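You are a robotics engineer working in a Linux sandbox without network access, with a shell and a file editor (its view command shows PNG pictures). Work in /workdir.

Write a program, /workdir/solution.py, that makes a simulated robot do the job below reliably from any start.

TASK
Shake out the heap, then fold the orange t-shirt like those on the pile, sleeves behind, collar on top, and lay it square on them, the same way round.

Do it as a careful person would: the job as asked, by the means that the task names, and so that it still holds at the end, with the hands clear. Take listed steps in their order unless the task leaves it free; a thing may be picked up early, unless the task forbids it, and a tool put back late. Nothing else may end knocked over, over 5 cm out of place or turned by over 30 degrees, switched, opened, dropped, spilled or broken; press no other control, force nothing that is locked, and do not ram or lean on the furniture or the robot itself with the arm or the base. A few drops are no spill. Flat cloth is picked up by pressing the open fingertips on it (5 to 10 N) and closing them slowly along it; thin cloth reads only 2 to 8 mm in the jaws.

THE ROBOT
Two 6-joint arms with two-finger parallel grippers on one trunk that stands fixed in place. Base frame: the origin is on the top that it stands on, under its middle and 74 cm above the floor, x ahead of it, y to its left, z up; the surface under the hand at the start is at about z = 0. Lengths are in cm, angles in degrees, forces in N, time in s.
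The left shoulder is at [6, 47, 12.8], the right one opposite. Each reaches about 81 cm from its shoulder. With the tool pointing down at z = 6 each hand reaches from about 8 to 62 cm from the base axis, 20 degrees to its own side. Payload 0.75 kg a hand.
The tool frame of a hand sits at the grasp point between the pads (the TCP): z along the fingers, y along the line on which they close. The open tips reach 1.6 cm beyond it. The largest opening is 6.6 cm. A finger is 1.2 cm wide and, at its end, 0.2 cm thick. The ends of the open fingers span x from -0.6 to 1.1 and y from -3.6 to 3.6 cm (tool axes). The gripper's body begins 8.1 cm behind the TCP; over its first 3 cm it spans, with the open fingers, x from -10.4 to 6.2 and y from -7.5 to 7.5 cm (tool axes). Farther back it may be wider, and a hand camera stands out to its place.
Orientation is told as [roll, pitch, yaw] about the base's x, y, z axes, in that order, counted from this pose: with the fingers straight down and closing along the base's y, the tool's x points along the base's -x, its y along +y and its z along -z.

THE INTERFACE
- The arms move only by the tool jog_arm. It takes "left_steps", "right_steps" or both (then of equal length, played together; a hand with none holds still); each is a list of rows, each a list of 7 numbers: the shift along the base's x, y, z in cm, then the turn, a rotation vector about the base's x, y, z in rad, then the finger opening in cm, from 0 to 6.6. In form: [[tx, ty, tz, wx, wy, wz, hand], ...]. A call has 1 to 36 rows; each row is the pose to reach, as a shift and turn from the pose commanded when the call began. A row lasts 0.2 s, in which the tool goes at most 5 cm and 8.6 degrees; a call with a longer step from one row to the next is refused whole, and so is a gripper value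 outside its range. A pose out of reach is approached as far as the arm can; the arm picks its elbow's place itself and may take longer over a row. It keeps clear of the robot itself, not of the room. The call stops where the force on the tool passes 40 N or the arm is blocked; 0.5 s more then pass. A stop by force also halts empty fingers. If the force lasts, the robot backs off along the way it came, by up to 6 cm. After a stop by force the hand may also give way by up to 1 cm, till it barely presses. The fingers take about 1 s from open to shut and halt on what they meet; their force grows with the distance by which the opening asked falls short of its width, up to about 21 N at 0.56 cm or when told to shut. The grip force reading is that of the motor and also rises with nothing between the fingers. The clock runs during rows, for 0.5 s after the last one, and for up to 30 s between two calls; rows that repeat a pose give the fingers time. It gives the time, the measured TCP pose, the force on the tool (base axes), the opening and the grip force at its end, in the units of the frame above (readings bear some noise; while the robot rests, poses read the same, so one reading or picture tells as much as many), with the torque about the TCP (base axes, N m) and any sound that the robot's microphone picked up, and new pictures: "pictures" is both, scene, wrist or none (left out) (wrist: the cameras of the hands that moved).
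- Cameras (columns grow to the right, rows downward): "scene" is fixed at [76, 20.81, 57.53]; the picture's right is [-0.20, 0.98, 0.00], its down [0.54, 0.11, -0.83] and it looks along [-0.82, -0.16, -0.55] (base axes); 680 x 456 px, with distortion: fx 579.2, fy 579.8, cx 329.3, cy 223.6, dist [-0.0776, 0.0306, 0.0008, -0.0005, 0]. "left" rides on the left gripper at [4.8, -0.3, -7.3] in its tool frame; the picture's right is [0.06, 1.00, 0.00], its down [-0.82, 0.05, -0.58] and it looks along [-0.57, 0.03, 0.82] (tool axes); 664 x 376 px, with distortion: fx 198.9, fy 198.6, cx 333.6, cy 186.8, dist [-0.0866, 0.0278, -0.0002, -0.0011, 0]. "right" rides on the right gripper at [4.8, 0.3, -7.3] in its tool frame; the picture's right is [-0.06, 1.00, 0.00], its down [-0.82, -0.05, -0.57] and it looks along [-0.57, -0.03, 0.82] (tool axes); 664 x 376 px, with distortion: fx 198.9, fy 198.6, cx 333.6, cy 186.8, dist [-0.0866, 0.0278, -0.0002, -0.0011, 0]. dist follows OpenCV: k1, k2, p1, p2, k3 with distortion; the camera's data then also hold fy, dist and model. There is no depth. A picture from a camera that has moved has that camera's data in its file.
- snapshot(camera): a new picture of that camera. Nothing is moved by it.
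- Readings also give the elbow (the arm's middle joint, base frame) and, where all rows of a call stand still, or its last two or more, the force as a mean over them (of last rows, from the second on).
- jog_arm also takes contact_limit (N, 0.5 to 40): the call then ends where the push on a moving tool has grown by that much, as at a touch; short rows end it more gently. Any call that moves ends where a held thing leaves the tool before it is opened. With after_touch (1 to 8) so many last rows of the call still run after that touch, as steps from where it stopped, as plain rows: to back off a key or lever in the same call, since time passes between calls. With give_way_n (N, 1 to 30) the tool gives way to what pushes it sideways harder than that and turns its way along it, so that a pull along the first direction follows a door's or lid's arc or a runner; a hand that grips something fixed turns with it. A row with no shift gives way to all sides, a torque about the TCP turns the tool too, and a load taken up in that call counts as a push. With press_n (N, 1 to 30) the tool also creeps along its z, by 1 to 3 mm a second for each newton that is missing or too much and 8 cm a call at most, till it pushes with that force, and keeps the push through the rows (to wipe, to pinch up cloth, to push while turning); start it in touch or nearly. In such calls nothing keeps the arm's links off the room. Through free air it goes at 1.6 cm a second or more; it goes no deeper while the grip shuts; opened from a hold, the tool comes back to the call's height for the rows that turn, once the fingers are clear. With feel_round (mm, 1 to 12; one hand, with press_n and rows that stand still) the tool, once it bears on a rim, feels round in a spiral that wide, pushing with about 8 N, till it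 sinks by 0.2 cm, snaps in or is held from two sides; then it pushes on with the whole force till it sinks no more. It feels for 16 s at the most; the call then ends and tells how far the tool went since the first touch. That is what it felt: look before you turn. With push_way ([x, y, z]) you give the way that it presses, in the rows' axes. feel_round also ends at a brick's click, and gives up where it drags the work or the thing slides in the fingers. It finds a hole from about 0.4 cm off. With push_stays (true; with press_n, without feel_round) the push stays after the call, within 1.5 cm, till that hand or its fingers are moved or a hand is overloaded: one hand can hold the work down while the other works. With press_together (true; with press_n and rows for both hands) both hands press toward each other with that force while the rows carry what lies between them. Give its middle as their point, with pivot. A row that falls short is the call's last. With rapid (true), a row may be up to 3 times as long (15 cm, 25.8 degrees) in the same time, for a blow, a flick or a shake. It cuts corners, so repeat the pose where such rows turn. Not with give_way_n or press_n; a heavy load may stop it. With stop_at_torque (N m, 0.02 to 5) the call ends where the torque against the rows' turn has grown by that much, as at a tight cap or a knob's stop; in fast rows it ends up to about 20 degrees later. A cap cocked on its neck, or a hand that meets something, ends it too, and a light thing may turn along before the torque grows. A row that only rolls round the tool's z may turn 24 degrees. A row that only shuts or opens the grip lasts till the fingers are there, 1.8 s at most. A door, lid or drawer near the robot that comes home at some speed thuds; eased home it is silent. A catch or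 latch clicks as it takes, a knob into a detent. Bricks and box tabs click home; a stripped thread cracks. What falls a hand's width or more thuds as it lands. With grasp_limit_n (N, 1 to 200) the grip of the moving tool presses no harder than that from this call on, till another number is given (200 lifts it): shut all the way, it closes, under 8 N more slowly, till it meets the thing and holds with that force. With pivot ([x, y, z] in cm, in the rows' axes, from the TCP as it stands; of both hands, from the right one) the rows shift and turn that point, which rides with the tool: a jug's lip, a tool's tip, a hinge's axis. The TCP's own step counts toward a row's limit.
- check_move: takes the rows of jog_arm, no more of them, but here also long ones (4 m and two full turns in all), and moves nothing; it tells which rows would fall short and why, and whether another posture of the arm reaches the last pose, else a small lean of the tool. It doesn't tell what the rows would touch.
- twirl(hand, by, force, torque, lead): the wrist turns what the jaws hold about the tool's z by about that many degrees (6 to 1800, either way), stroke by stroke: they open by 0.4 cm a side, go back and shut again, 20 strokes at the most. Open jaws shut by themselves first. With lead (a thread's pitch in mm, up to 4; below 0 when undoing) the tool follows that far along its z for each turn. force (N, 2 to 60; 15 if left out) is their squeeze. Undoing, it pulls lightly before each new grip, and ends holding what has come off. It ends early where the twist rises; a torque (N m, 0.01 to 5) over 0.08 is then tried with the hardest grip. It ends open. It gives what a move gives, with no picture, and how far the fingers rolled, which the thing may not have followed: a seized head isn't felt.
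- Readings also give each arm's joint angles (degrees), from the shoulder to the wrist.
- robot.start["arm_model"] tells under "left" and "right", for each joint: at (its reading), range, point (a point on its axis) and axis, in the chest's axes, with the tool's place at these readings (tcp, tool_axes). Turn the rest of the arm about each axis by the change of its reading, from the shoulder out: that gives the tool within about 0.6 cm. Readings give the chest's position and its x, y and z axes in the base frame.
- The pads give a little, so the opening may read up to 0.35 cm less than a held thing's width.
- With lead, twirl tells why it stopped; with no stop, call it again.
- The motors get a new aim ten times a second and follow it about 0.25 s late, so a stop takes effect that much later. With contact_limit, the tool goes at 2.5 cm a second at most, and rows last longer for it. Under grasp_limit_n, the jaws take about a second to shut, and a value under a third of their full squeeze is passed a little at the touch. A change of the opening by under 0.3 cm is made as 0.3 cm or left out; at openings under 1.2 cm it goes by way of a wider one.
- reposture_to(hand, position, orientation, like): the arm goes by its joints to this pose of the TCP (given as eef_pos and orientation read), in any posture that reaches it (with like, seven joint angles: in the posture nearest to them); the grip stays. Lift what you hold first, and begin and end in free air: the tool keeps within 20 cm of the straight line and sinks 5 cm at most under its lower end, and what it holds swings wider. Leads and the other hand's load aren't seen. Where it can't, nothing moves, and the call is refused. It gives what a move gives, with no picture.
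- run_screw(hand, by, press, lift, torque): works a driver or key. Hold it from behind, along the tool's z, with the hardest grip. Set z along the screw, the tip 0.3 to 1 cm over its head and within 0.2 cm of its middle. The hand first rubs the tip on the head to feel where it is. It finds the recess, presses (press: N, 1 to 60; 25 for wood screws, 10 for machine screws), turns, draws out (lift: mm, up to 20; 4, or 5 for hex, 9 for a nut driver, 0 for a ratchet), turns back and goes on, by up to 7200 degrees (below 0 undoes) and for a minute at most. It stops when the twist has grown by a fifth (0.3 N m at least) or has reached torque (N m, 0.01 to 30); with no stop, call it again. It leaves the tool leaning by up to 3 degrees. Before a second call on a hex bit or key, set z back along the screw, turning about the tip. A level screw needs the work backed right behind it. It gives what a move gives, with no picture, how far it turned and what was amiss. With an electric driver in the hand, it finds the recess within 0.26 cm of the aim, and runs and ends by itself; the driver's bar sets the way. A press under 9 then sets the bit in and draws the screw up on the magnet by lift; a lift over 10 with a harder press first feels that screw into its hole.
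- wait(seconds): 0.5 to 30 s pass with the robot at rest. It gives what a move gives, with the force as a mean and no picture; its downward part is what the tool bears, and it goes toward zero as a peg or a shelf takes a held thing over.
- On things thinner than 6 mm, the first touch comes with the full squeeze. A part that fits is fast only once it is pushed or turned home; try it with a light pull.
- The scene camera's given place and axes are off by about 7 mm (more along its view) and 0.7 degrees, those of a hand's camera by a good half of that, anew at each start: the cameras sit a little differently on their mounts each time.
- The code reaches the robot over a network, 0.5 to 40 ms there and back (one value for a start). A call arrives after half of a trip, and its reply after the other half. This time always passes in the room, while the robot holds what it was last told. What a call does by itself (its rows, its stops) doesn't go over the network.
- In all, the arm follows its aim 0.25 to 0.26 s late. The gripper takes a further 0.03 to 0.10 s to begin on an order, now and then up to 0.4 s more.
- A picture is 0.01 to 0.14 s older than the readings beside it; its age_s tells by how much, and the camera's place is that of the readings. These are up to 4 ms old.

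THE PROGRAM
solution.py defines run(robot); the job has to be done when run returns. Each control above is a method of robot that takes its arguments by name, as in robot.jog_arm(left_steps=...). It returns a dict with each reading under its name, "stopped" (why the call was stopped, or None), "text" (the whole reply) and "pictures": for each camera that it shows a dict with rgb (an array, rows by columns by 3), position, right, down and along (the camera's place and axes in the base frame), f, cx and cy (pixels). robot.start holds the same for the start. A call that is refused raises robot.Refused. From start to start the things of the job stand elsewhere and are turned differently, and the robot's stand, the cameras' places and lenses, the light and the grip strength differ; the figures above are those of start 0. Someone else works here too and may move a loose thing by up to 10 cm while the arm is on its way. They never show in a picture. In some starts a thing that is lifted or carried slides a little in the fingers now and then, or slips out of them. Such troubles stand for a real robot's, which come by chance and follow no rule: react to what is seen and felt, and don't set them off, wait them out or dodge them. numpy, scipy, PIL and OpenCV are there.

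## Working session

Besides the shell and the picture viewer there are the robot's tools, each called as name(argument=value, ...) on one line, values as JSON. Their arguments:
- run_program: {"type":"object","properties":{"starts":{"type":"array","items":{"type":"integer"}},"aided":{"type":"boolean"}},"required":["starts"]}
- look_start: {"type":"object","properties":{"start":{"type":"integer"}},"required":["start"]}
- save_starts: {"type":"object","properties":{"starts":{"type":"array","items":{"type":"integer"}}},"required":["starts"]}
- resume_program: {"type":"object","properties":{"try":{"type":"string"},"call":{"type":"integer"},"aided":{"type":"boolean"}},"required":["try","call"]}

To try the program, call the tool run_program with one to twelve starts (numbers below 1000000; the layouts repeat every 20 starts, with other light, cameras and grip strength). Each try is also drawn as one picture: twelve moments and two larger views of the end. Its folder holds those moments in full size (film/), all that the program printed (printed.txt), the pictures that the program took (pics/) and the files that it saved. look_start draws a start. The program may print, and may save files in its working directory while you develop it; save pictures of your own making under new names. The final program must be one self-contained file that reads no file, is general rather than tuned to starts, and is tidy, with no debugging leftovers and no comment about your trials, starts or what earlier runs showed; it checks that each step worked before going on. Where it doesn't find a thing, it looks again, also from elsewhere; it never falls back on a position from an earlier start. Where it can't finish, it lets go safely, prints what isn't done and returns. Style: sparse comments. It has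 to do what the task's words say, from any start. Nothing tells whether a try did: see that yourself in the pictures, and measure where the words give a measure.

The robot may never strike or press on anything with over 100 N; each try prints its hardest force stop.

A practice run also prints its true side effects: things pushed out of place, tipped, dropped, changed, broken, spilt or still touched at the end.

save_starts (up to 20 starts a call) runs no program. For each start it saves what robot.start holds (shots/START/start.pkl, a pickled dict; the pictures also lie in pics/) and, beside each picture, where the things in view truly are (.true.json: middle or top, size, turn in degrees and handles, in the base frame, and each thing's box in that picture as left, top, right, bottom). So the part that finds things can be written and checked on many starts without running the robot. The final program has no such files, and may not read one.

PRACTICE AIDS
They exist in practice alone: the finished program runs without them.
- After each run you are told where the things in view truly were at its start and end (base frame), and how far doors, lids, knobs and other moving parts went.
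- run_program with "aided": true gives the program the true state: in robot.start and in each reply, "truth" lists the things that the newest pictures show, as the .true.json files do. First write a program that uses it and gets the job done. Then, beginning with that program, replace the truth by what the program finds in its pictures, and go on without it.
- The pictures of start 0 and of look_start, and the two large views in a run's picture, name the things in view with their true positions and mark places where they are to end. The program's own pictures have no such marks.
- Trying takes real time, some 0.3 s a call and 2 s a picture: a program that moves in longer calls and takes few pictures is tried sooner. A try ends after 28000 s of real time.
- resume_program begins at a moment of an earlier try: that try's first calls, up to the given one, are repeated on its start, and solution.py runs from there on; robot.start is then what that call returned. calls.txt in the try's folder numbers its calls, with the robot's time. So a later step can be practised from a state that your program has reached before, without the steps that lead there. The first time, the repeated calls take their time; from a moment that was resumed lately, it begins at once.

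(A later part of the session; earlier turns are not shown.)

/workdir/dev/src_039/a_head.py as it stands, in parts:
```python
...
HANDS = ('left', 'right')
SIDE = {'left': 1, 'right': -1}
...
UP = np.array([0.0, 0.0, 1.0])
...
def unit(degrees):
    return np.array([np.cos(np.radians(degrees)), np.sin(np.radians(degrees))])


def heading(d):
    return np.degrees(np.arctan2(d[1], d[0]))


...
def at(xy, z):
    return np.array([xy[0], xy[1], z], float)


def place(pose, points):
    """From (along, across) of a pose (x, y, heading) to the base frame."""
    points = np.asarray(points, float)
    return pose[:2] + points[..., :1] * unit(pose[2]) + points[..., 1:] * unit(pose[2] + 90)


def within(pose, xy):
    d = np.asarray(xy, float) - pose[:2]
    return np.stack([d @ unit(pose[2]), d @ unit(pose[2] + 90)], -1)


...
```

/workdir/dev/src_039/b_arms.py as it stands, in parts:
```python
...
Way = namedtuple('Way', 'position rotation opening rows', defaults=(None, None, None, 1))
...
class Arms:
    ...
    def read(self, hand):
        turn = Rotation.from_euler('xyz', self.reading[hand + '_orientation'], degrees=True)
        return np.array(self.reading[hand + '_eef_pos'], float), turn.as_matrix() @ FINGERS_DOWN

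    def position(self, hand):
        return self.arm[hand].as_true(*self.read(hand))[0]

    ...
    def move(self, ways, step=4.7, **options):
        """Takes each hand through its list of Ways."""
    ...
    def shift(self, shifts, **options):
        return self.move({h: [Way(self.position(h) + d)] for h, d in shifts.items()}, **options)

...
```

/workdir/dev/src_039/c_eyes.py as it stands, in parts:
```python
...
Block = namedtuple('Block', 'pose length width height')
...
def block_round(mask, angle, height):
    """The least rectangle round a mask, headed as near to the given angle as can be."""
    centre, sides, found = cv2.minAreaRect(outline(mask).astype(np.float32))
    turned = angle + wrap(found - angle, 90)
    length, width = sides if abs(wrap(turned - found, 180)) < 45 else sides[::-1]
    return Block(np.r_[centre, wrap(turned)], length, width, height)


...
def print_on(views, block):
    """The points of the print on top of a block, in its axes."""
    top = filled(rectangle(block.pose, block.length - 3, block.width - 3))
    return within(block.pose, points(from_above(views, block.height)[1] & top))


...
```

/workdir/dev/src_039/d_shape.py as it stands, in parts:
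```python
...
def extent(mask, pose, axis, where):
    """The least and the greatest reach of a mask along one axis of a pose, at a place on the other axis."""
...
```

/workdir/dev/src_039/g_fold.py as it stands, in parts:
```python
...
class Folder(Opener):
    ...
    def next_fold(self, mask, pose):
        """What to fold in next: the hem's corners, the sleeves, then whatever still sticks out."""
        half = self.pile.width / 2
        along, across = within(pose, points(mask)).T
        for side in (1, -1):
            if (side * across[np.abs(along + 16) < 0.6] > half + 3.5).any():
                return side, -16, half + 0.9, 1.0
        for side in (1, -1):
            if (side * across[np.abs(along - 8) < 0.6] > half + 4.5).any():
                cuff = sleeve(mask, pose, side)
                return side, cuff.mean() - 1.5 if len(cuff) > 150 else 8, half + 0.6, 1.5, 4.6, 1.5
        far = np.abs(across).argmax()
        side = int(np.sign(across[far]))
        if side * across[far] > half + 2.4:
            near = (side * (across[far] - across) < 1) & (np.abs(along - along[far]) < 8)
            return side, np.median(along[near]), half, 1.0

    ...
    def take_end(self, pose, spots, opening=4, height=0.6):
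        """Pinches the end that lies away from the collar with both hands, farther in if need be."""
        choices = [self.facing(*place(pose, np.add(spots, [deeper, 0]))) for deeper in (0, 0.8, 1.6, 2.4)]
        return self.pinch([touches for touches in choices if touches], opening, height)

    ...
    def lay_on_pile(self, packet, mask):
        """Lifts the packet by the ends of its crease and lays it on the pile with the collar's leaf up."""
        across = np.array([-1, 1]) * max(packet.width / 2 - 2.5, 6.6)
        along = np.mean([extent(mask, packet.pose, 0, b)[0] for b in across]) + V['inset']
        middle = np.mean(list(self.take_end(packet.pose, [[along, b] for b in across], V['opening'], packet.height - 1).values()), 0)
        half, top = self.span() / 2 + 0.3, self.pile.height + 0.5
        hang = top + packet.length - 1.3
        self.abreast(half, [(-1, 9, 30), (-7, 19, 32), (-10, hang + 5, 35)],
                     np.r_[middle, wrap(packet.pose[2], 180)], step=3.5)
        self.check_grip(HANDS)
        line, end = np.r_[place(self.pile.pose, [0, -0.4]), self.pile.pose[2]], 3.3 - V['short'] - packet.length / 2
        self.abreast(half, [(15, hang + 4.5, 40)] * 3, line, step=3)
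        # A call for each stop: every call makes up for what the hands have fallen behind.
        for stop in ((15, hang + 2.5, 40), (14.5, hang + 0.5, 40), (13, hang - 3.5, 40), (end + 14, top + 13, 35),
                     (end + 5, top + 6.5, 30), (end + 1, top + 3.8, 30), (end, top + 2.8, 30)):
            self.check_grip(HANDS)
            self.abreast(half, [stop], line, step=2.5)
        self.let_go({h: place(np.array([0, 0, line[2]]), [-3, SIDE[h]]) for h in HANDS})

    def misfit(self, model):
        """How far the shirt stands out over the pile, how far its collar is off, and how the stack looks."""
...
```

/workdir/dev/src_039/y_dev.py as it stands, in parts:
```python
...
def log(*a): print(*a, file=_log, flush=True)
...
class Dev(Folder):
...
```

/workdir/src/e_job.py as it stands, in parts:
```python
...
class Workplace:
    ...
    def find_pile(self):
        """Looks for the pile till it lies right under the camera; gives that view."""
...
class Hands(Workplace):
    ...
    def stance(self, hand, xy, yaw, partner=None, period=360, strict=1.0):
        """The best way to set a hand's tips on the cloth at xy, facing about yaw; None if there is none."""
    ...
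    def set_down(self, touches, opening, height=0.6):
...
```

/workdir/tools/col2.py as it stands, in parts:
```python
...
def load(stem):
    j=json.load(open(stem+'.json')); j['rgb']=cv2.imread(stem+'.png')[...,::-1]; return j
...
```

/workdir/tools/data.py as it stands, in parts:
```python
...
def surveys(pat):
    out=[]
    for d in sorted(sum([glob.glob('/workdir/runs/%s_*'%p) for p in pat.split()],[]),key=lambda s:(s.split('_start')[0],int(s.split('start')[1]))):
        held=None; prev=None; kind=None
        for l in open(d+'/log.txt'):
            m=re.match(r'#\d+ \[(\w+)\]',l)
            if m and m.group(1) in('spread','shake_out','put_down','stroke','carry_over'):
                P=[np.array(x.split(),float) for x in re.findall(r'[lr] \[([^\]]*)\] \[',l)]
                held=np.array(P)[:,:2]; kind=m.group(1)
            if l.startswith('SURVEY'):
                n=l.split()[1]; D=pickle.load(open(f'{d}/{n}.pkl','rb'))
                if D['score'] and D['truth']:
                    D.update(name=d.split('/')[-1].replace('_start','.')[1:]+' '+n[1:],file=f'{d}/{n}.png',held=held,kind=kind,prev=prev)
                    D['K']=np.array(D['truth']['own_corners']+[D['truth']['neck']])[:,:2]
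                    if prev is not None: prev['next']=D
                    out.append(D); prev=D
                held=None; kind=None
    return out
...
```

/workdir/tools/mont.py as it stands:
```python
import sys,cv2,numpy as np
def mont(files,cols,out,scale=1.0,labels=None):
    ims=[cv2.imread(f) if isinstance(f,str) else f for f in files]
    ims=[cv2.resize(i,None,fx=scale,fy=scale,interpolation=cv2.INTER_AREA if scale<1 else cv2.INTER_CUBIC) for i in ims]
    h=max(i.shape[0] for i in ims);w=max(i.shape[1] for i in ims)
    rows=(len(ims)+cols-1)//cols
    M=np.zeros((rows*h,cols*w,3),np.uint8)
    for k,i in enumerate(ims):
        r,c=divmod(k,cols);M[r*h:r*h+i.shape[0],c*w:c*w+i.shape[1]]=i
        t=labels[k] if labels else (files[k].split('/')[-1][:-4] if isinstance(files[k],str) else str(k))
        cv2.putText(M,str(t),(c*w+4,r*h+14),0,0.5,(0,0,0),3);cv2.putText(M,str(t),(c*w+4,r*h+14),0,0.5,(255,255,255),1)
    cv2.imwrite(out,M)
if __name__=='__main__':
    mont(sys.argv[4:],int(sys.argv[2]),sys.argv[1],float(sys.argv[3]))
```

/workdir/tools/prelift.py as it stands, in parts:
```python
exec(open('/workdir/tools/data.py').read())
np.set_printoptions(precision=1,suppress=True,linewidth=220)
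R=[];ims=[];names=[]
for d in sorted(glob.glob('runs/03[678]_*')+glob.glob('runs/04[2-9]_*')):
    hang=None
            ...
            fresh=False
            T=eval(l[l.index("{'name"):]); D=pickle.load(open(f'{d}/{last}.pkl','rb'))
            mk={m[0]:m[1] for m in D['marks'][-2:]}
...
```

View /workdir/v/a.png

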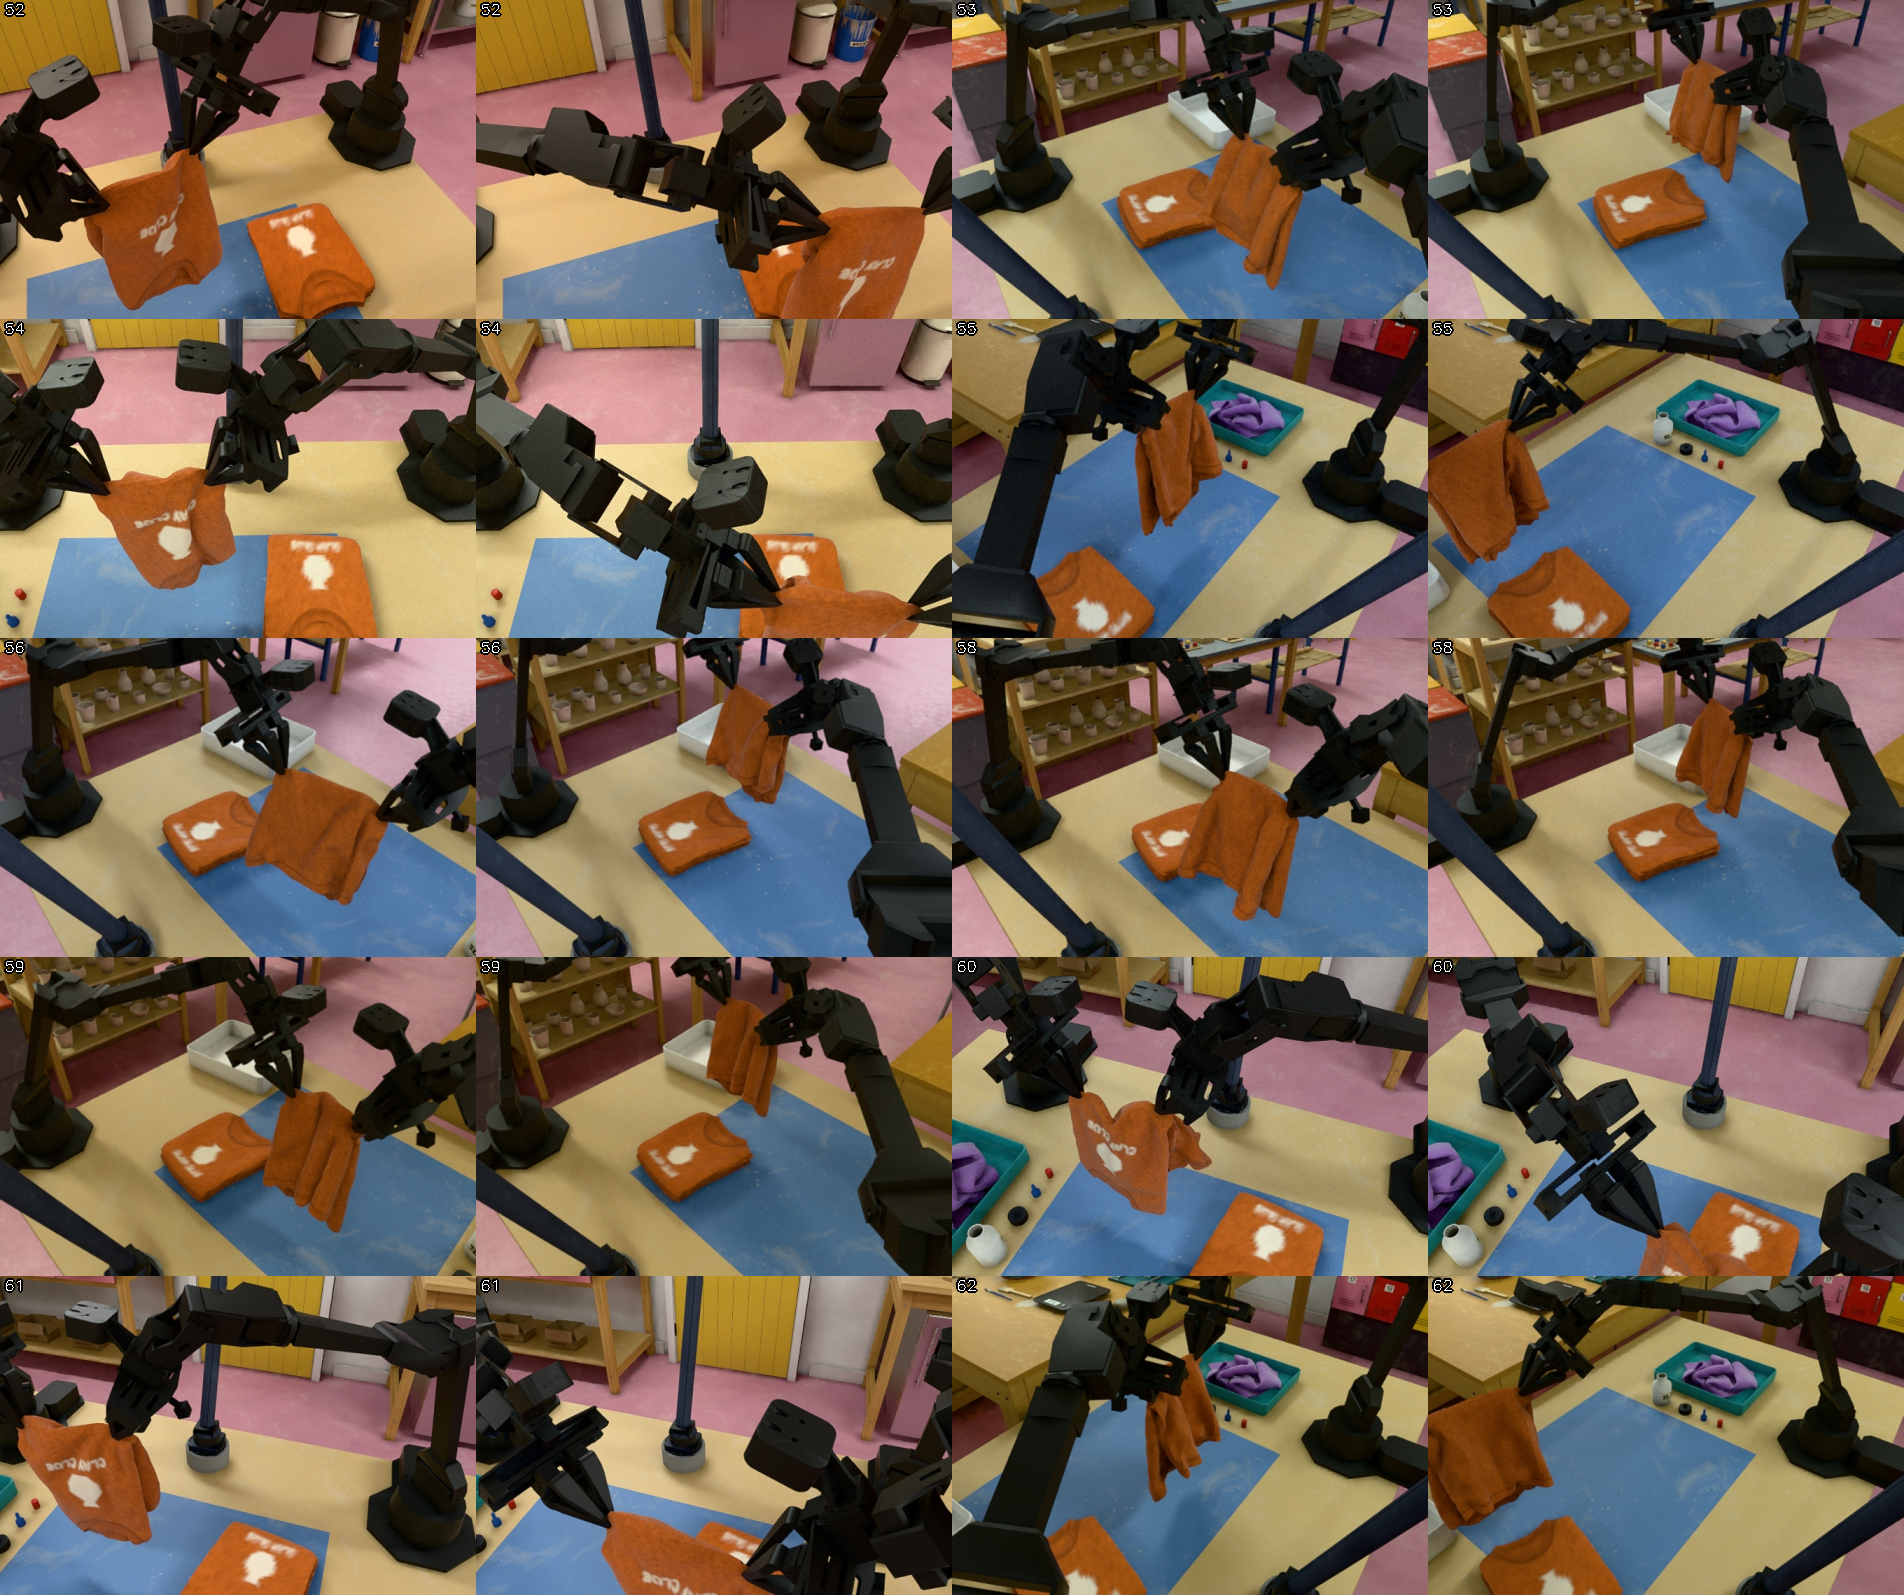

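```bash
cd /workdir; ls dev | tr '\n' ' '; diff dev/src_037/g_fold.py dev/src_038/g_fold.py; diff dev/src_037/e_job.py dev/src_038/e_job.py | head -150
```

```text
com.py e1.py e10.py e11.py e12.py e13.py e14.py e15.py e2.py e3.py e4.py e5.py e6.py e7.py e8.py e9.py eyes.py lib0.py src_034 src_036 src_037 src_038 src_039 vis.py 8,9c8
<         across = side * extent(mask, pose, 1, along)[(side + 1) // 2] - inset
<         spot = place(pose, [along, side * across])
---
>         edge = extent(mask, pose, 1, along)[(side + 1) // 2]
11,12c10,13
<         self.pinch({hand: self.stance(hand, spot, pose[2], period=180)}, opening=4)
<         self.carry_over({hand: at(place(pose, [along + onward, side * (2 * crease - across)]), 4)}, rise=0.8)
---
>         spots = place(pose, [along, edge - side * inset] + np.array([[0, 0], [0.5, -1.2 * side], [2.5, -1.4 * side]]))
>         held = self.pinch([{hand: self.stance(hand, spot, pose[2], period=180)} for spot in spots], opening=4)
>         along, across = within(pose, held[hand])
>         self.carry_over({hand: at(place(pose, [along + onward, 2 * side * crease - across]), 4)}, V['side_w'])
44,46c45,46
<         with suppress(Trouble):
<             return self.pinch(self.facing(*place(pose, edge + [inset, 0])), 4, height)
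<         return self.pinch(self.facing(*place(pose, edge + [inset + 1.5, 0])), 4, height)
---
>         choices = [self.facing(*place(pose, edge + [inset + deeper, 0])) for deeper in (0, 0.8, 1.6, 2.4)]
>         return self.pinch([touches for touches in choices if touches], 4, height)
52c52
<         crease = strip.length / 2 - self.pile.length - 1.7
---
>         crease = strip.length / 2 - self.pile.length - 2.4
56c56
<         for h, spot in self.take_end(mask, strip.pose, across, 2.1).items():
---
>         for h, spot in self.take_end(mask, strip.pose, across, 1.6).items():
58,59c58,59
<             goals[h] = at(place(strip.pose, [2 * crease - along, b - edges.mean()]), 4.5)
<         self.carry_over(goals, rise=0.8)
---
>             goals[h] = at(place(strip.pose, [2 * crease - along, b - edges.mean()]), V['half_z'])
>         self.carry_over(goals, V['half_w'])
65c65
<         if max(abs(np.subtract(packet[1:3], self.pile[1:3]) - 0.6)) > 2.4 or fill_of(mask, packet) < 0.8:
---
>         if max(abs(np.subtract(packet[1:3], self.pile[1:3]) - 1.1)) > 2.7 or fill_of(mask, packet) < 0.8:
88c88
<         goal = np.array([31, max(-10, self.mat[1] - 9.5), 180])
---
>         goal = np.array([31, max(-10, self.mat[1] - 8.5), 180])
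91c91
<             if abs(d[0]) < 8 and -4 < d[1] < 2.5 and abs(wrap(packet.pose[2] - 180)) < 24:
---
>             if abs(d[0]) < 8 and max(-4, self.mat[1] - 11 - goal[1]) < d[1] < 2.5 and abs(wrap(packet.pose[2] - 180)) < 24:
96c96
<     def lay_on_pile(self, packet, mask, nudge):
---
>     def lay_on_pile(self, packet, mask):
100c100
<         half, top, way = self.span() / 2 + 0.3, self.pile.height + 0.5, np.sign(unit(packet.pose[2])[0])
---
>         half, top = self.span() / 2 + 0.3, self.pile.height + 0.5
102c102
<         self.abreast(half, [(way, packet.height + 6, 30), (7 * way, packet.height + 16, 32), (10 * way, hang + 5, 35)],
---
>         self.abreast(half, [(-1, 9, 30), (-7, 19, 32), (-10, hang + 5, 35)],
105c105
<         line, end = np.r_[place(self.pile.pose, nudge), self.pile.pose[2]], 1.4 - packet.length / 2
---
>         line, end = np.r_[place(self.pile.pose, [0, -0.5]), self.pile.pose[2]], 2.7 - packet.length / 2
109c109
<                      (end + 5, top + 6.5, 30), (end + 1, top + 3.2, 30), (end, top + 2.2, 30)):
---
>                      (end + 5, top + 6.5, 30), (end + 1, top + V['pile_z'] + 1, 30), (end, top + V['pile_z'], 30)):
112c112
<         self.let_go({h: 2.5 * SIDE[h] * unit(line[2] + 90) for h in HANDS})
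---
>         self.let_go({h: place(np.array([0, 0, line[2]]), [-V['pile_w'], SIDE[h]]) for h in HANDS})
115c115
<         """How far the shirt lies off the pile, along and across, its overhang, and how the stack looks."""
---
>         """How far the shirt stands out over the pile, and how the stack looks."""
123,125c123
<             over = np.maximum([q.max(0), -q.min(0)] - np.array(self.pile[1:3]) / 2, 0)
<             if over.max() < 6 and over.min(0).max() < 2:
<                 return over[0] - over[1], over.max(), seen
---
>             return (np.abs(q) - np.array(self.pile[1:3]) / 2).max(), seen
129,130c127,128
<         spot = place(self.pile.pose, [-7, -3])
<         self.shake_out('left', self.stance('left', spot, -90, period=180, strict=0.3), self.pile.height + 2.5)
---
>         spots = place(self.pile.pose, [[-6, -3], [-2, 0], [4, 3]])
>         self.shake_out('left', [self.stance('left', spot, -90, period=180, strict=0.3) for spot in spots], self.pile.height + 1.5)
136c134
<         angle, nudge = np.clip(self.pile.pose[2], -15, -7), np.array([0, -0.5])
---
>         angle = np.clip(self.pile.pose[2], -15, -7)
138,146c136,141
<         self.slide_pile(np.array([29 - 0.17 * angle, GY[mask].max() + room, angle]), 1)
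<         for allowed in (2.0, 2.2, 2.5):
<             self.lay_on_pile(packet, mask, nudge)
<             shift, overhang, seen = self.misfit()
<             if overhang < allowed:
<                 return self.adopt(seen)
<             packet = packet._replace(pose=np.r_[place(self.pile.pose, shift), seen.pose[2]], height=self.pile.height + 3.5)
<             mask, nudge = filled(rectangle(*packet[:3])), nudge - 0.5 * shift
<         raise Trouble('the shirt does not lie square on the pile')
---
>         self.slide_pile(np.array([29.5 - 0.17 * angle, GY[mask].max() + room, angle]), 1)
>         self.lay_on_pile(packet, mask)
>         overhang, seen = self.misfit()
>         if overhang > 2.8:
>             raise Trouble('the shirt does not lie square on the pile')
>         self.adopt(seen)
87c87
<         beside = ((across < -self.mat[4] / 2 - 0.5) & (body[..., 2] < 9.5)) | ((across > self.mat[4] / 2 - 1) & (body[..., 2] < 6.5))
---
>         beside = ((across < -self.mat[4] / 2 - 2) & (body[..., 2] < 9.5)) | ((across > self.mat[4] / 2 - 1) & (body[..., 2] < 6.5))
108c108
<         ways = {h: self.parked(h) for h in HANDS}
---
>         ways, goals = {h: self.parked(h) for h in HANDS}, {}
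110c110
<             above = at(t.point, height) - 1.6 * t.rotation[:, 2]
---
>             goals[h] = Way(at(t.point, height) - 1.6 * t.rotation[:, 2], t.rotation)
112c112
<                        Way(above + 10 * UP, t.rotation, opening), Way(above)]
---
>                        Way(goals[h].position + 10 * UP, t.rotation, opening), Way(goals[h].position + 3 * UP)]
113a114
>         self.arms.move({h: [goal] for h, goal in goals.items()}, step=2.5)
115,117c116,118
<     def pinch(self, touches, opening=4.5, height=0.6):
<         """Gathers the cloth between the fingertips; gives the places at which it is held."""
<         for push in (5, 8):
---
>     def pinch(self, choices, opening=4.5, height=0.6):
>         """Gathers the cloth between the fingertips, at one choice of touches after another; gives the places held."""
>         for touches, push in zip(choices, (5, 7, 8)):
121c122
<                     self.arms.move({h: [Way(rows=2), Way(opening=0, rows=5), Way()] for h in touches},
---
>                     self.arms.move({h: [Way(rows=3), Way(opening=0, rows=5), Way()] for h in touches},
142,143c143,145
<             p = self.arms.position(h)
<             ways[h] = [Way(opening=3), Way(p + at(wipe, 0.6), rows=3), Way(p + at(wipe, 12))]
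---
>             p, share = self.arms.position(h), 1.5 / max(norm(wipe), 1.5)
>             # The hand gives way as it opens, so that the rear finger does not shove the cloth into a wave.
>             ways[h] = [Way(p + at(share * wipe, 0.3), opening=3, rows=3), Way(p + at(wipe, 0.8), rows=4), Way(p + at(wipe, 12))]
146c148
<     def carry_over(self, goals, rise):
---
>     def carry_over(self, goals, wipe):
152,153c154,155
<             ways[h] = [Way(p + d * (1 - np.cos(t)) / 2 + UP * rise * norm(d) / 2 * np.sin(t)) for t in angles]
<             wipes[h] = 2.5 * unit(heading(d))
---
>             ways[h] = [Way(p + d * (1 - np.cos(t)) / 2 + UP * 0.4 * norm(d) * np.sin(t)) for t in angles]
>             wipes[h] = wipe * unit(heading(d))
180c182
<     def shake_out(self, hand, touch, height=0.6):
---
>     def shake_out(self, hand, choices, height=0.6):
182c184
<         self.pinch({hand: touch}, height=height)
---
>         self.pinch([{hand: touch} for touch in choices], height=height)
214c216
<         self.abreast(half, ([] if watch else stops) + [low, (end, 2.4, 16)])
---
>         self.abreast(half, ([] if watch else stops) + [low, (end, V['lay_z'], 16)])
217c219
<     def spread(self, touches, outward, face_down=False):
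---
>     def spread(self, choices, outward, face_down=False):
219c221
<         self.pinch(touches)
---
>         self.pinch(choices)
228c230
<         self.let_go({h: np.array([2 * way, 0.8 * SIDE[h]]) for h in HANDS})
---
>         self.let_go({h: np.array([(V['lay_w'] if face_down else 2.5) * way, 0.8 * SIDE[h]]) for h in HANDS})
```

```bash
cd /workdir; ls -d --time-style=full-iso -l runs/0[12]* runs/03[0-2]* runs/039* runs/04[01]* 2>/dev/null | awk '{print substr($7,1,8), $9}' | tr '\n' ';'; echo; for k in 52 53 55 60 61; do grep -m1 -B7 -A1 '\[lay_on_pile\]' runs/042_start$k/log.txt | cut -c1-170; echo; done; sed -n 125,133p runs/042_start60/calls.txt | cut -c1-200
```

```text
10:51:35 runs/010_start3;10:54:47 runs/011_start3;10:59:28 runs/012_start3;11:03:48 runs/013_start3;11:07:15 runs/014_start3;11:11:52 runs/015_start3;11:14:23 runs/016_start3;11:18:19 runs/017_start3;11:27:42 runs/018_start3;11:37:38 runs/019_start3;11:41:55 runs/020_start3;11:49:01 runs/021_start3;11:53:56 runs/022_start3;11:59:52 runs/023_start3;12:06:06 runs/024_start3;12:11:08 runs/025_start3;12:17:06 runs/026_start3;12:22:42 runs/027_start3;12:42:18 runs/028_start3;13:27:20 runs/029_start0;13:31:43 runs/029_start1;13:14:52 runs/029_start12;13:30:56 runs/029_start13;13:19:55 runs/029_start2;13:31:09 runs/029_start3;13:28:32 runs/029_start4;13:30:30 runs/029_start5;13:33:17 runs/029_start6;13:25:30 runs/029_start7;13:15:43 runs/029_start8;13:30:55 runs/029_start9;14:15:59 runs/030_start2;14:31:30 runs/031_start2;14:42:14 runs/032_start2;
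#127 [push_pile] t=341.4 r=2074 n=5 l [36.5 27.8 17.2] [ -1  -5 -90] F[ 0  0 -3] w6.6
#128 [look] t=344.3 r=2078 n=12 l [25.3 15.3 37.8] [-3 -2  0] F[-3  5 -7] w6.6
PILE [32.  15.6 -2.3] [22.  17.8  3.3] true ([32.2, 15.3, 3.1], -2.0)
#129 [set_down] t=348.4 r=2083 n=15 l [36.9  0.8  6.3] [  1 -28 -75] F[1 0 2] w3.88 | r [ 42.4 -12.7   7.1] [ -2 -29 111] F[1 0 2] w4.16
#130 [set_down] t=349.5 r=2089 n=2 l [37.2  0.8  3.1] [  2 -28 -76] F[ 1 -2  3] w3.88 | r [ 42.2 -12.6   3.8] [ -3 -29 112] F[2 2 2] w3.88
#131 [pinch] t=353.5 r=2134 n=9 l [37.2 -0.   2.1] [  2 -28 -76] F[-4  5  7] w1.12 | r [ 42.1 -11.6   2.3] [ -3 -30 111] F[-3 -4  8] w2.06
#132 [pinch] t=354.9 r=2151 n=2 l [37.1  0.5  2.8] [  2 -26 -75] F[ 0 -1 -4] w0.26 | r [ 41.5 -11.9   3.5] [  0 -29 110] F[ 1  0 -3] w1.0
#133 [lay_on_pile] t=357.6 r=2180 n=11 l [29.  -3.3 33.5] [  5 -35 -68] F[-2  8 -5] w0.24 | r [ 33.4 -15.5  33.2] [ -4 -34 110] F[ 0  1 -3] w0.98
HANG (-10, np.float64(32.33307806716751), 35) [[28.61, -3.75, 33.63], [33.8, -15.98, 32.67]] [32.5, -11.0, 7.0]

#132 [push_pile] t=346.4 r=2131 n=5 l [33.7 30.1 17.5] [  -1   -8 -104] F[ 0  0 -3] w6.6
#133 [look] t=349.6 r=2136 n=13 l [24.9 17.4 37.8] [-3 -1 -6] F[-4  6 -6] w6.6
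PILE [30.1 18.1 -9.8] [22.4 18.8  3.6] true ([30.8, 18.2, 3.1], -10.0)
#134 [set_down] t=353.9 r=2141 n=16 l [40.9  0.5  5.7] [   2  -29 -104] F[0 0 3] w3.91 | r [ 40.5 -14.2   7.1] [ -1 -33  84] F[1 0 3] w3.94
#135 [set_down] t=354.9 r=2145 n=2 l [41.1  0.7  3.7] [   4  -29 -104] F[ 1 -1  3] w3.91 | r [ 40.5 -14.3   4.1] [ -1 -33  83] F[1 0 4] w3.94
#136 [pinch] t=359.9 r=2198 n=9 l [41.3 -0.1  2.6] [   4  -30 -104] F[-3  5  7] w0.44 | r [ 40.4 -13.5   3.2] [ -1 -33  83] F[-5 -3  8] w1.63
#137 [pinch] t=361.3 r=2216 n=2 l [40.9  0.3  3. ] [   2  -28 -103] F[ 0 -1 -3] w0.37 | r [ 40.  -13.7   4.6] [  1 -32  82] F[ 0  1 -5] w0.99
#138 [lay_on_pile] t=363.9 r=2248 n=10 l [32.2  0.6 30.6] [   6  -34 -100] F[ 0  0 -3] w0.37 | r [ 30.4 -12.4  31.4] [  0 -38  83] F[ 1  1 -3] w0.95
HANG (-10, np.float64(30.543599745293843), 35) [[32.01, 0.36, 30.64], [30.5, -13.04, 30.57]] [32.7, -7.1, 6.6]

#111 [push_pile] t=273.6 r=1540 n=5 l [33.5 24.9 16.7] [ -3  -9 -94] F[ 1  0 -4] w6.57
#112 [look] t=276.8 r=1545 n=13 l [24.4 12.3 37.5] [-6  1 -1] F[-4  6 -8] w6.57
PILE [31.8 13.7 -6.4] [22.4 18.4  3.6] true ([32.5, 13.4, 3.1], -7.0)
#113 [set_down] t=280.5 r=1550 n=15 l [40.8 -2.7  6. ] [ -2 -30 -90] F[0 0 2] w4.19 | r [ 40.7 -18.3   6.5] [ -1 -30  90] F[ 1 -1  2] w4.0
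#114 [set_down] t=281.4 r=1557 n=2 l [41.2 -2.7  3.2] [ -1 -31 -88] F[ 2 -1  3] w4.19 | r [ 40.6 -18.2   3.2] [ -1 -30  90] F[1 1 3] w4.0
#115 [pinch] t=285.7 r=1626 n=9 l [41.3 -3.1  2.9] [ -1 -31 -88] F[-6  6  7] w1.43 | r [ 40.6 -17.6   2.3] [ -2 -30  90] F[-2 -2  7] w1.18
#116 [pinch] t=287.1 r=1647 n=2 l [41.  -2.8  3.3] [ -2 -29 -88] F[ 1 -2 -2] w0.59 | r [ 40.3 -17.8   3.6] [  0 -29  89] F[ 1  1 -4] w0.81
#117 [lay_on_pile] t=289.7 r=1682 n=10 l [31.4 -3.6 32.3] [  0 -36 -86] F[-4  8 -4] w0.59 | r [ 31.2 -17.9  31.5] [ -2 -35  86] F[-1  0 -4] w0.81
HANG (-10, np.float64(31.150225396074884), 35) [[30.61, -4.01, 32.67], [31.04, -18.34, 31.42]] [31.5, -8.6, 8.3]

PILE [32.3 15.7 -8. ] [22.5 18.1  3.6] true ([33.0, 15.8, 3.1], -9.0)
#126 [set_down] t=329.4 r=2039 n=15 l [40.2  0.7  6.4] [ -1 -28 -91] F[0 0 2] w3.16 | r [ 40.8 -15.3   6.1] [  0 -31  92] F[1 0 2] w3.37
#127 [set_down] t=330.3 r=2046 n=2 l [40.5  0.5  2.9] [  0 -28 -91] F[1 0 3] w3.16 | r [ 40.8 -15.2   3.1] [ -1 -30  92] F[ 1 -1  3] w3.37
#128 [pinch] t=338.0 r=2141 n=9 l [40.8 -0.2  2.3] [  0 -29 -90] F[ 1 -1  3] w1.2 | r [ 40.7 -14.4   2.6] [ -1 -30  92] F[-1  0  3] w1.2
      > stopped in row 6 (left hand): the held thing left the tool; the commanded pose is now the measured one
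#129 [pinch] t=341.3 r=2182 n=9 l [41.2 -0.7  2.3] [  1 -30 -91] F[-4  6  7] w0.38 | r [ 41.  -14.1   2.5] [ -1 -30  92] F[-3 -3  7] w0.62
#130 [pinch] t=342.8 r=2199 n=2 l [40.8 -0.4  3. ] [ -1 -28 -90] F[ 1  0 -4] w0.34 | r [ 40.6 -14.2   3.9] [  0 -30  91] F[ 0  0 -2] w0.39
#131 [lay_on_pile] t=345.3 r=2221 n=10 l [31.  -1.6 31.2] [  2 -33 -84] F[ 0  1 -4] w0.32 | r [ 31.8 -14.4  30.9] [ -2 -34  91] F[ 1  1 -3] w0.39
HANG (-10, np.float64(30.89419449779813), 35) [[30.78, -2.07, 31.49], [31.92, -14.59, 31.25]] [31.9, -11.4, 6.8]

#102 [push_pile] t=257.5 r=1574 n=5 l [34.2 30.2 17.4] [ -4 -10 -95] F[ 1 -1 -3] w6.37
#103 [look] t=260.6 r=1580 n=13 l [24.3 18.1 37.6] [-4  2  0] F[-4  4 -5] w6.37
PILE [ 29.8  19.4 -11. ] [22.6 18.7  3.5] true ([30.2, 18.4, 3.1], -11.0)
#104 [set_down] t=264.2 r=1586 n=15 l [40.3  1.3  6.7] [ -5 -25 -87] F[1 0 2] w3.36 | r [ 40.8 -15.5   5.9] [  0 -23  89] F[-1  1  2] w3.3
#105 [set_down] t=265.2 r=1599 n=2 l [40.6  1.5  3.6] [ -4 -25 -86] F[ 1 -1  3] w3.36 | r [ 41.2 -15.3   2.5] [  0 -23  89] F[0 0 4] w3.31
#106 [pinch] t=269.1 r=1664 n=9 l [40.9  0.9  2.8] [ -3 -26 -86] F[-3  4  7] w1.06 | r [ 41.2 -15.    2.3] [ -1 -23  89] F[-1 -1  8] w0.99
#107 [pinch] t=270.5 r=1701 n=2 l [40.5  1.3  3.3] [ -5 -24 -85] F[ 1  0 -4] w0.7 | r [ 40.8 -15.3   3.5] [  1 -22  88] F[ 1  1 -4] w0.56
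#108 [lay_on_pile] t=273.1 r=1734 n=10 l [31.   0.6 31.6] [ -3 -35 -82] F[-1  0 -3] w0.7 | r [ 32.4 -15.1  30.7] [ -1 -34  86] F[ 1  1 -3] w0.54
HANG (-10, np.float64(31.387871181718474), 35) [[31.29, 0.4, 31.59], [32.05, -15.27, 31.56]] [31.8, -5.8, 7.3]

125 325.6 s jog_arm
126 329.4 s jog_arm
127 330.3 s jog_arm
128 338.0 s jog_arm
129 341.3 s jog_arm
130 342.8 s jog_arm
131 345.3 s jog_arm
132 345.3 s snapshot
133 348.3 s jog_arm
```

```bash
cd /workdir; cat > tools/gripw.py <<'E'
exec(open('/workdir/tools/data.py').read())
np.set_printoptions(precision=1,suppress=True,linewidth=220)
R=[]
for d in sorted(glob.glob('runs/03[678]_*')+glob.glob('runs/04[2-9]_*')):
    w=None; fresh=False
    for l in open(d+'/log.txt'):
        if l.startswith('SURVEY'): last=l.split()[1]; w=None; fresh='fill' in l; pin=[]; slip=0
        if l.startswith('PILE') and 'true (' in l:
            c,y=eval(l.split('true ')[1]); P=np.r_[c[:2],y]
        if fresh and w is None and '[pinch]' in l and 'n=9' in l or '[pinch]' in l and 'n=8' in l and w is None: pin=l
        if 'left the tool' in l and fresh and w is None: slip+=1
        if '[lay_on_pile]' in l and w is None: w=[float(x) for x in re.findall(r' w([\d.]+)',l)]
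        if l.startswith('LAID') and "{'name" in l and fresh:
            fresh=False; T=eval(l[l.index("{'name"):]); fin=within(P,T['neck'][:2]); D=pickle.load(open(f'{d}/{last}.pkl','rb'))
            mk={m[0]:m[1] for m in D['marks'][:2]}; b=block_round(D['mask'],180,0); ins=[]
            for h in HANDS:
                q=within(b.pose,mk[h]); ins.append(q[0]-extent(D['mask'],b.pose,0,q[1])[0])
            pose=np.r_[(mk['left']+mk['right'])/2,heading(mk['left']-mk['right'])-90]; q=within(pose,D['truth']['neck'][:2])
            z=[float(x.split()[2]) for x in re.findall(r'[lr] \[([^\]]*)\]',pin)]
            print(d[6:].replace('_start','/').ljust(6),'w',w,'inset',np.array(ins),'z',z,'slip',slip,'pre',q,'fin',fin); R.append([w[0]-w[1],ins[0]-ins[1],q[1],fin[1]])
R=np.array(R); print(np.corrcoef(R.T).round(2)); A=np.c_[R[:,:3],np.ones(len(R))]; x=np.linalg.lstsq(A,R[:,3],rcond=None)[0]; print(x.round(2),R[:,3].std(),(A@x-R[:,3]).std())
E
python3 tools/gripw.py
```

```text
36/0   w [0.73, 0.84] inset [1.3 1.3] z [2.0, 2.7] slip 0 pre [-18.1   0.2] fin [10.3  2.7]
36/1   w [0.73, 1.02] inset [1.3 1.3] z [2.5, 2.3] slip 0 pre [-18.4   1.5] fin [9.2 2.1]
36/2   w [0.69, 0.82] inset [1.3 1.3] z [2.8, 2.4] slip 0 pre [-18.9  -0.2] fin [10.2 -0.4]
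36/3   w [0.95, 0.66] inset [1.3 1.3] z [2.3, 2.5] slip 0 pre [-19.8   1. ] fin [12.1 -0. ]
36/4   w [0.78, 1.03] inset [1.3 1.3] z [2.1, 1.6] slip 0 pre [-19.6   0.7] fin [12.1  4.2]
36/7   w [0.7, 0.82] inset [1.3 1.3] z [2.8, 2.3] slip 0 pre [-19.   -0.2] fin [8.9 2.8]
36/8   w [0.68, 0.61] inset [1.3 1.3] z [1.6, 2.3] slip 1 pre [-18.7  -0.9] fin [11.8  1.9]
36/9   w [0.72, 1.04] inset [1.3 1.3] z [2.6, 2.5] slip 1 pre [-18.5  -3.7] fin [11.5  2.6]
37/10  w [1.03, 0.61] inset [1.3 1.3] z [1.8, 1.9] slip 0 pre [-18.7   0.1] fin [8.8 0.2]
37/11  w [0.98, 0.82] inset [1.3 1.3] z [2.5, 2.6] slip 0 pre [-19.6  -0.6] fin [8.8 0.1]
37/14  w [0.7, 0.85] inset [1.3 1.3] z [2.0, 2.3] slip 0 pre [-18.9   2. ] fin [9.3 3. ]
37/15  w [0.62, 0.67] inset [1.3 1.3] z [2.9, 2.3] slip 0 pre [-20.7  -0.3] fin [11.6  1. ]
37/17  w [0.43, 0.67] inset [1.3 1.3] z [2.1, 2.2] slip 0 pre [-20.2  -0.6] fin [9.5 0.8]
37/18  w [0.55, 1.1] inset [1.3 1.3] z [2.6, 2.4] slip 0 pre [-18.9  -0.4] fin [9.4 0.8]
37/19  w [0.7, 0.67] inset [1.3 1.3] z [2.3, 3.0] slip 0 pre [-18.5  -0.3] fin [10.   0.4]
37/23  w [0.68, 0.68] inset [1.3 1.3] z [2.6, 2.7] slip 0 pre [-20.4   1.4] fin [9.9 1.6]
37/33  w [0.59, 0.55] inset [1.3 1.3] z [2.6, 2.8] slip 0 pre [-19.    1.7] fin [11.  1.]
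37/36  w [0.82, 0.67] inset [1.3 1.3] z [2.2, 1.0] slip 0 pre [-19.8   0.3] fin [ 9.7 -1. ]
37/5   w [0.73, 0.45] inset [1.3 1.3] z [3.6, 2.6] slip 0 pre [-18.4  -2.6] fin [10.   2.1]
38/40  w [0.76, 0.67] inset [1.3 1.3] z [2.0, 2.8] slip 0 pre [-19.8   1.3] fin [9.9 3.7]
38/41  w [0.46, 0.84] inset [1.3 1.3] z [2.4, 2.4] slip 1 pre [-20.3   1.7] fin [9.6 4.2]
38/43  w [0.67, 0.69] inset [1.3 1.3] z [2.4, 2.7] slip 1 pre [-22.1   0.3] fin [11.4 -0. ]
38/44  w [0.78, 1.01] inset [1.3 1.3] z [1.7, 1.8] slip 0 pre [-18.9   2.8] fin [8.1 2.5]
38/45  w [0.93, 0.87] inset [1.3 1.3] z [3.8, 2.3] slip 0 pre [-20.3  -1.2] fin [11.2 -1.8]
38/46  w [0.23, 0.76] inset [1.3 1.3] z [2.5, 2.4] slip 0 pre [-20.4   0.9] fin [12.1 -2. ]
38/47  w [0.65, 0.84] inset [1.3 1.3] z [2.5, 2.5] slip 1 pre [-20.  -1.] fin [11.1 -0.6]
38/48  w [0.64, 0.64] inset [1.3 1.3] z [2.0, 2.2] slip 0 pre [-20.1   0.8] fin [10.3 -2.3]
38/50  w [0.8, 0.53] inset [1.3 1.3] z [2.0, 1.8] slip 0 pre [-21.1   0.1] fin [11.7 -0.8]
38/51  w [0.63, 0.66] inset [1.3 1.3] z [2.6, 2.6] slip 0 pre [-20.8   1.6] fin [11.9  0.4]
42/52  w [0.24, 0.98] inset [0.5 2.1] z [2.1, 2.3] slip 0 pre [-20.9  -2.5] fin [12.8 -4. ]
42/53  w [0.37, 0.95] inset [0.8 1.8] z [2.6, 3.2] slip 0 pre [-19.9   0.1] fin [11.9 -2.4]
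42/53  w [0.37, 0.85] inset [0.7 1.9] z [2.6, 3.4] slip 0 pre [-19.7   1.3] fin [12.8  0.5]
42/54  w [0.82, 0.8] inset [0.7 1.9] z [1.9, 2.7] slip 0 pre [-19.5   0.3] fin [10.9  1.4]
42/55  w [0.59, 0.81] inset [1.2 1.4] z [2.9, 2.3] slip 0 pre [-19.5   2.6] fin [11.7  1.4]
42/56  w [0.23, 0.55] inset [0.6 0.8] z [2.4, 1.1] slip 0 pre [-21.1   0. ] fin [13.3 -0.8]
42/58  w [0.51, 0.51] inset [0.6 0.8] z [2.8, 2.2] slip 0 pre [-18.9   2.2] fin [11.4 -1.4]
42/59  w [0.72, 0.58] inset [0.8 0.6] z [2.5, 2.6] slip 1 pre [-20.2   0.5] fin [11.9  2.3]
42/60  w [0.32, 0.39] inset [ 1.8 -0.4] z [2.3, 2.5] slip 1 pre [-20.3   0.6] fin [11.8 -6. ]
42/61  w [0.7, 0.54] inset [0.8 0.6] z [2.8, 2.3] slip 0 pre [-20.7   1.8] fin [12.   2.1]
42/61  w [0.35, 0.4] inset [0.5 0.9] z [2.8, 2.4] slip 0 pre [-21.  -1.] fin [12.7  1.9]
42/62  w [0.68, 0.58] inset [0.4 1. ] z [2.7, 2.9] slip 0 pre [-20.   -0.3] fin [12.1  1.3]
[[ 1.   0.3  0.1  0.1]
 [ 0.3  1.   0.1 -0.1]
 [ 0.1  0.1  1.   0.2]
 [ 0.1 -0.1  0.2  1. ]]
[ 1.6 -0.8  0.3  0.6] 2.118806425334856 2.029056482900147
```

```bash
cd /workdir; python3 - <<'E'
def sub(f,a,b):
    s=open(f).read(); assert s.count(a)==1,(f,a,s.count(a)); open(f,'w').write(s.replace(a,b))
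g='src/g_fold.py'
sub(g,"return side, -16, half + 0.9, 1.0","return side, -16, half + 0.2, 1.0")
sub(g,"else 8, half + 0.6, 1.5, 4.6, 1.5","else 8, half + 1.0, 1.5, 4.6, 1.5")
sub(g,"""        along = np.mean([extent(mask, packet.pose, 0, b)[0] for b in across]) + V['inset']
        middle = np.mean(list(self.take_end(packet.pose, [[along, b] for b in across], V['opening'], packet.height - 1).values()), 0)
""","""        edge = np.array([extent(mask, packet.pose, 0, b)[0] for b in across])
        spots = np.c_[edge + V['square'] * (edge.mean() - edge) + V['inset'], across]
        middle = np.mean(list(self.take_end(packet.pose, spots, V['opening'], packet.height - 1).values()), 0)
""")
sub(g,"3.3 - V['short'] - packet.length / 2","V['end'] - packet.length / 2")
E
grep -m1 PLACES runs/042_start60/log.txt
cat > src/z2.py <<'E'
V = dict(square=1, inset=0.7, opening=3.2, end=2.2, collar=3.3)
def restore(job, run, survey, pile):
    d = '/workdir/runs/' + run; D = pickle.load(open(f'{d}/{survey}.pkl', 'rb'))
    l = [l for l in open(d + '/log.txt') if l.startswith('PLACES')][0]
    g = [np.array(x.split(), float) for x in re.findall(r'\[([^\]]*)\]', l)[:3]]
    job.mat, job.lane = D['mat'], D['lane']; job.arms.arm['left'].offsets, job.arms.arm['right'].offsets = g[1:3]
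    job.pile = Block(*D['pile'])._replace(pose=np.array(pile, float))
    return D
def nudge(job, hand, along, across, by, push=2, opening=0):
    pose = job.pile.pose; spot = place(pose, [along, across])
    t = job.stance(hand, spot, pose[2] - 90 * SIDE[hand], period=360)
    job.set_down({hand: t}, opening, job.pile.height + 2.5)
    p = job.arms.position(hand)
    job.arms.move({hand: [Way(rows=6), Way(p + at(by * unit(pose[2] + 90), 0), rows=5), Way(rows=2)]}, press_n=push)
    job.arms.shift({hand: 10 * UP})
def run(robot):
    job = Dev(robot); D = restore(job, '042_start60', 'o115', [32.3, 15.7, -8.0])
    model = print_on(job.find_pile(), job.pile)
    job.lay_on_pile(block_round(D['mask'], 180, 3.0), D['mask'])
    for i in range(2):
        over, collar, seen = job.misfit(model)
        nudge(job, 'left', 8, 0.7 * collar[1], -np.clip(0.8 * collar[1], -4, 4) - np.sign(collar[1]) * 0.7)
    job.misfit(model); job.find_pile()
E
tools/build.sh z2
```

```text
PLACES [41.8  2.3 -0.2 47.9 55. ] [ 0.  -0.3  0.6 -1.5 -1.6  0.2] [-0.4 -0.2 -0.3  0.2  0.3  1.5] Block(pose=array([33.9, 33. ,  4.1]), length=22.45510482788086, width=18.0615291595459, height=np.float64(3.6048447510940282))
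```

resume_program(try="042_start60", call=125, aided=true)

```text
start 60: the program ran to its end; ended at 393 s after 38 calls; force stops 0; side effects: club pile was pushed out of place; picture: runs/043_start60/film.png
truly, at the start (base frame, cm): orange t-shirt middle [29.5, 8.0, 3.2], its own corners (two of the hem, then the upper outer ends) [[22.5, 7.8, 0.2], [28.6, 7.9, 0.2], [32.5, -1.6, 0.1], [23.8, 16.0, 0.5]], the middle of its top edge [37.9, 8.2, 0.3], 19% lying open; folded orange t-shirt middle [34.8, 32.9, 3.1], turned -85.0 degrees; folded orange t-shirt middle [35.0, 32.3, 1.0], turned -88.0 degrees; trailer nozzle middle [35.0, -28.8, 1.7], turned -90.0 degrees; nozzle cap middle [30.2, -28.8, 1.0], turned -90.0 degrees; trailer lid middle [40.8, -28.8, 1.3], turned -90.0 degrees; slip trailer bottle middle [48.5, -28.8, 4.2], turned -90.0 degrees; shirt basket middle [62.8, 44.6, 3.0], turned -86.0 degrees
truly, at the end (base frame, cm): orange t-shirt middle [32.2, 15.7, 5.1], its own corners (two of the hem, then the upper outer ends) [[37.6, 25.5, 0.3], [39.4, 5.2, 2.3], [36.1, 15.1, 5.3], [38.1, 20.6, 5.3]], the middle of its top edge [43.5, 14.2, 4.3], 35% lying open; nozzle cap middle [30.2, -28.8, 1.0], turned -90.0 degrees; trailer nozzle middle [35.0, -28.8, 1.7], turned -90.0 degrees; purple towel middle [40.4, -45.8, 2.4], its own corners [[32.3, -47.5, 0.7], [42.9, -38.2, 0.8], [54.0, -48.1, 0.7], [34.3, -56.0, 1.0]], 30% lying open; trailer lid middle [40.8, -28.8, 1.3], turned -90.0 degrees; teal tray middle [42.0, -46.5, 2.0], turned 0.0 degrees; slip trailer bottle middle [48.5, -28.8, 4.2], turned -90.0 degrees; folded orange t-shirt middle [33.5, 15.4, 1.0], turned -98.0 degrees
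```

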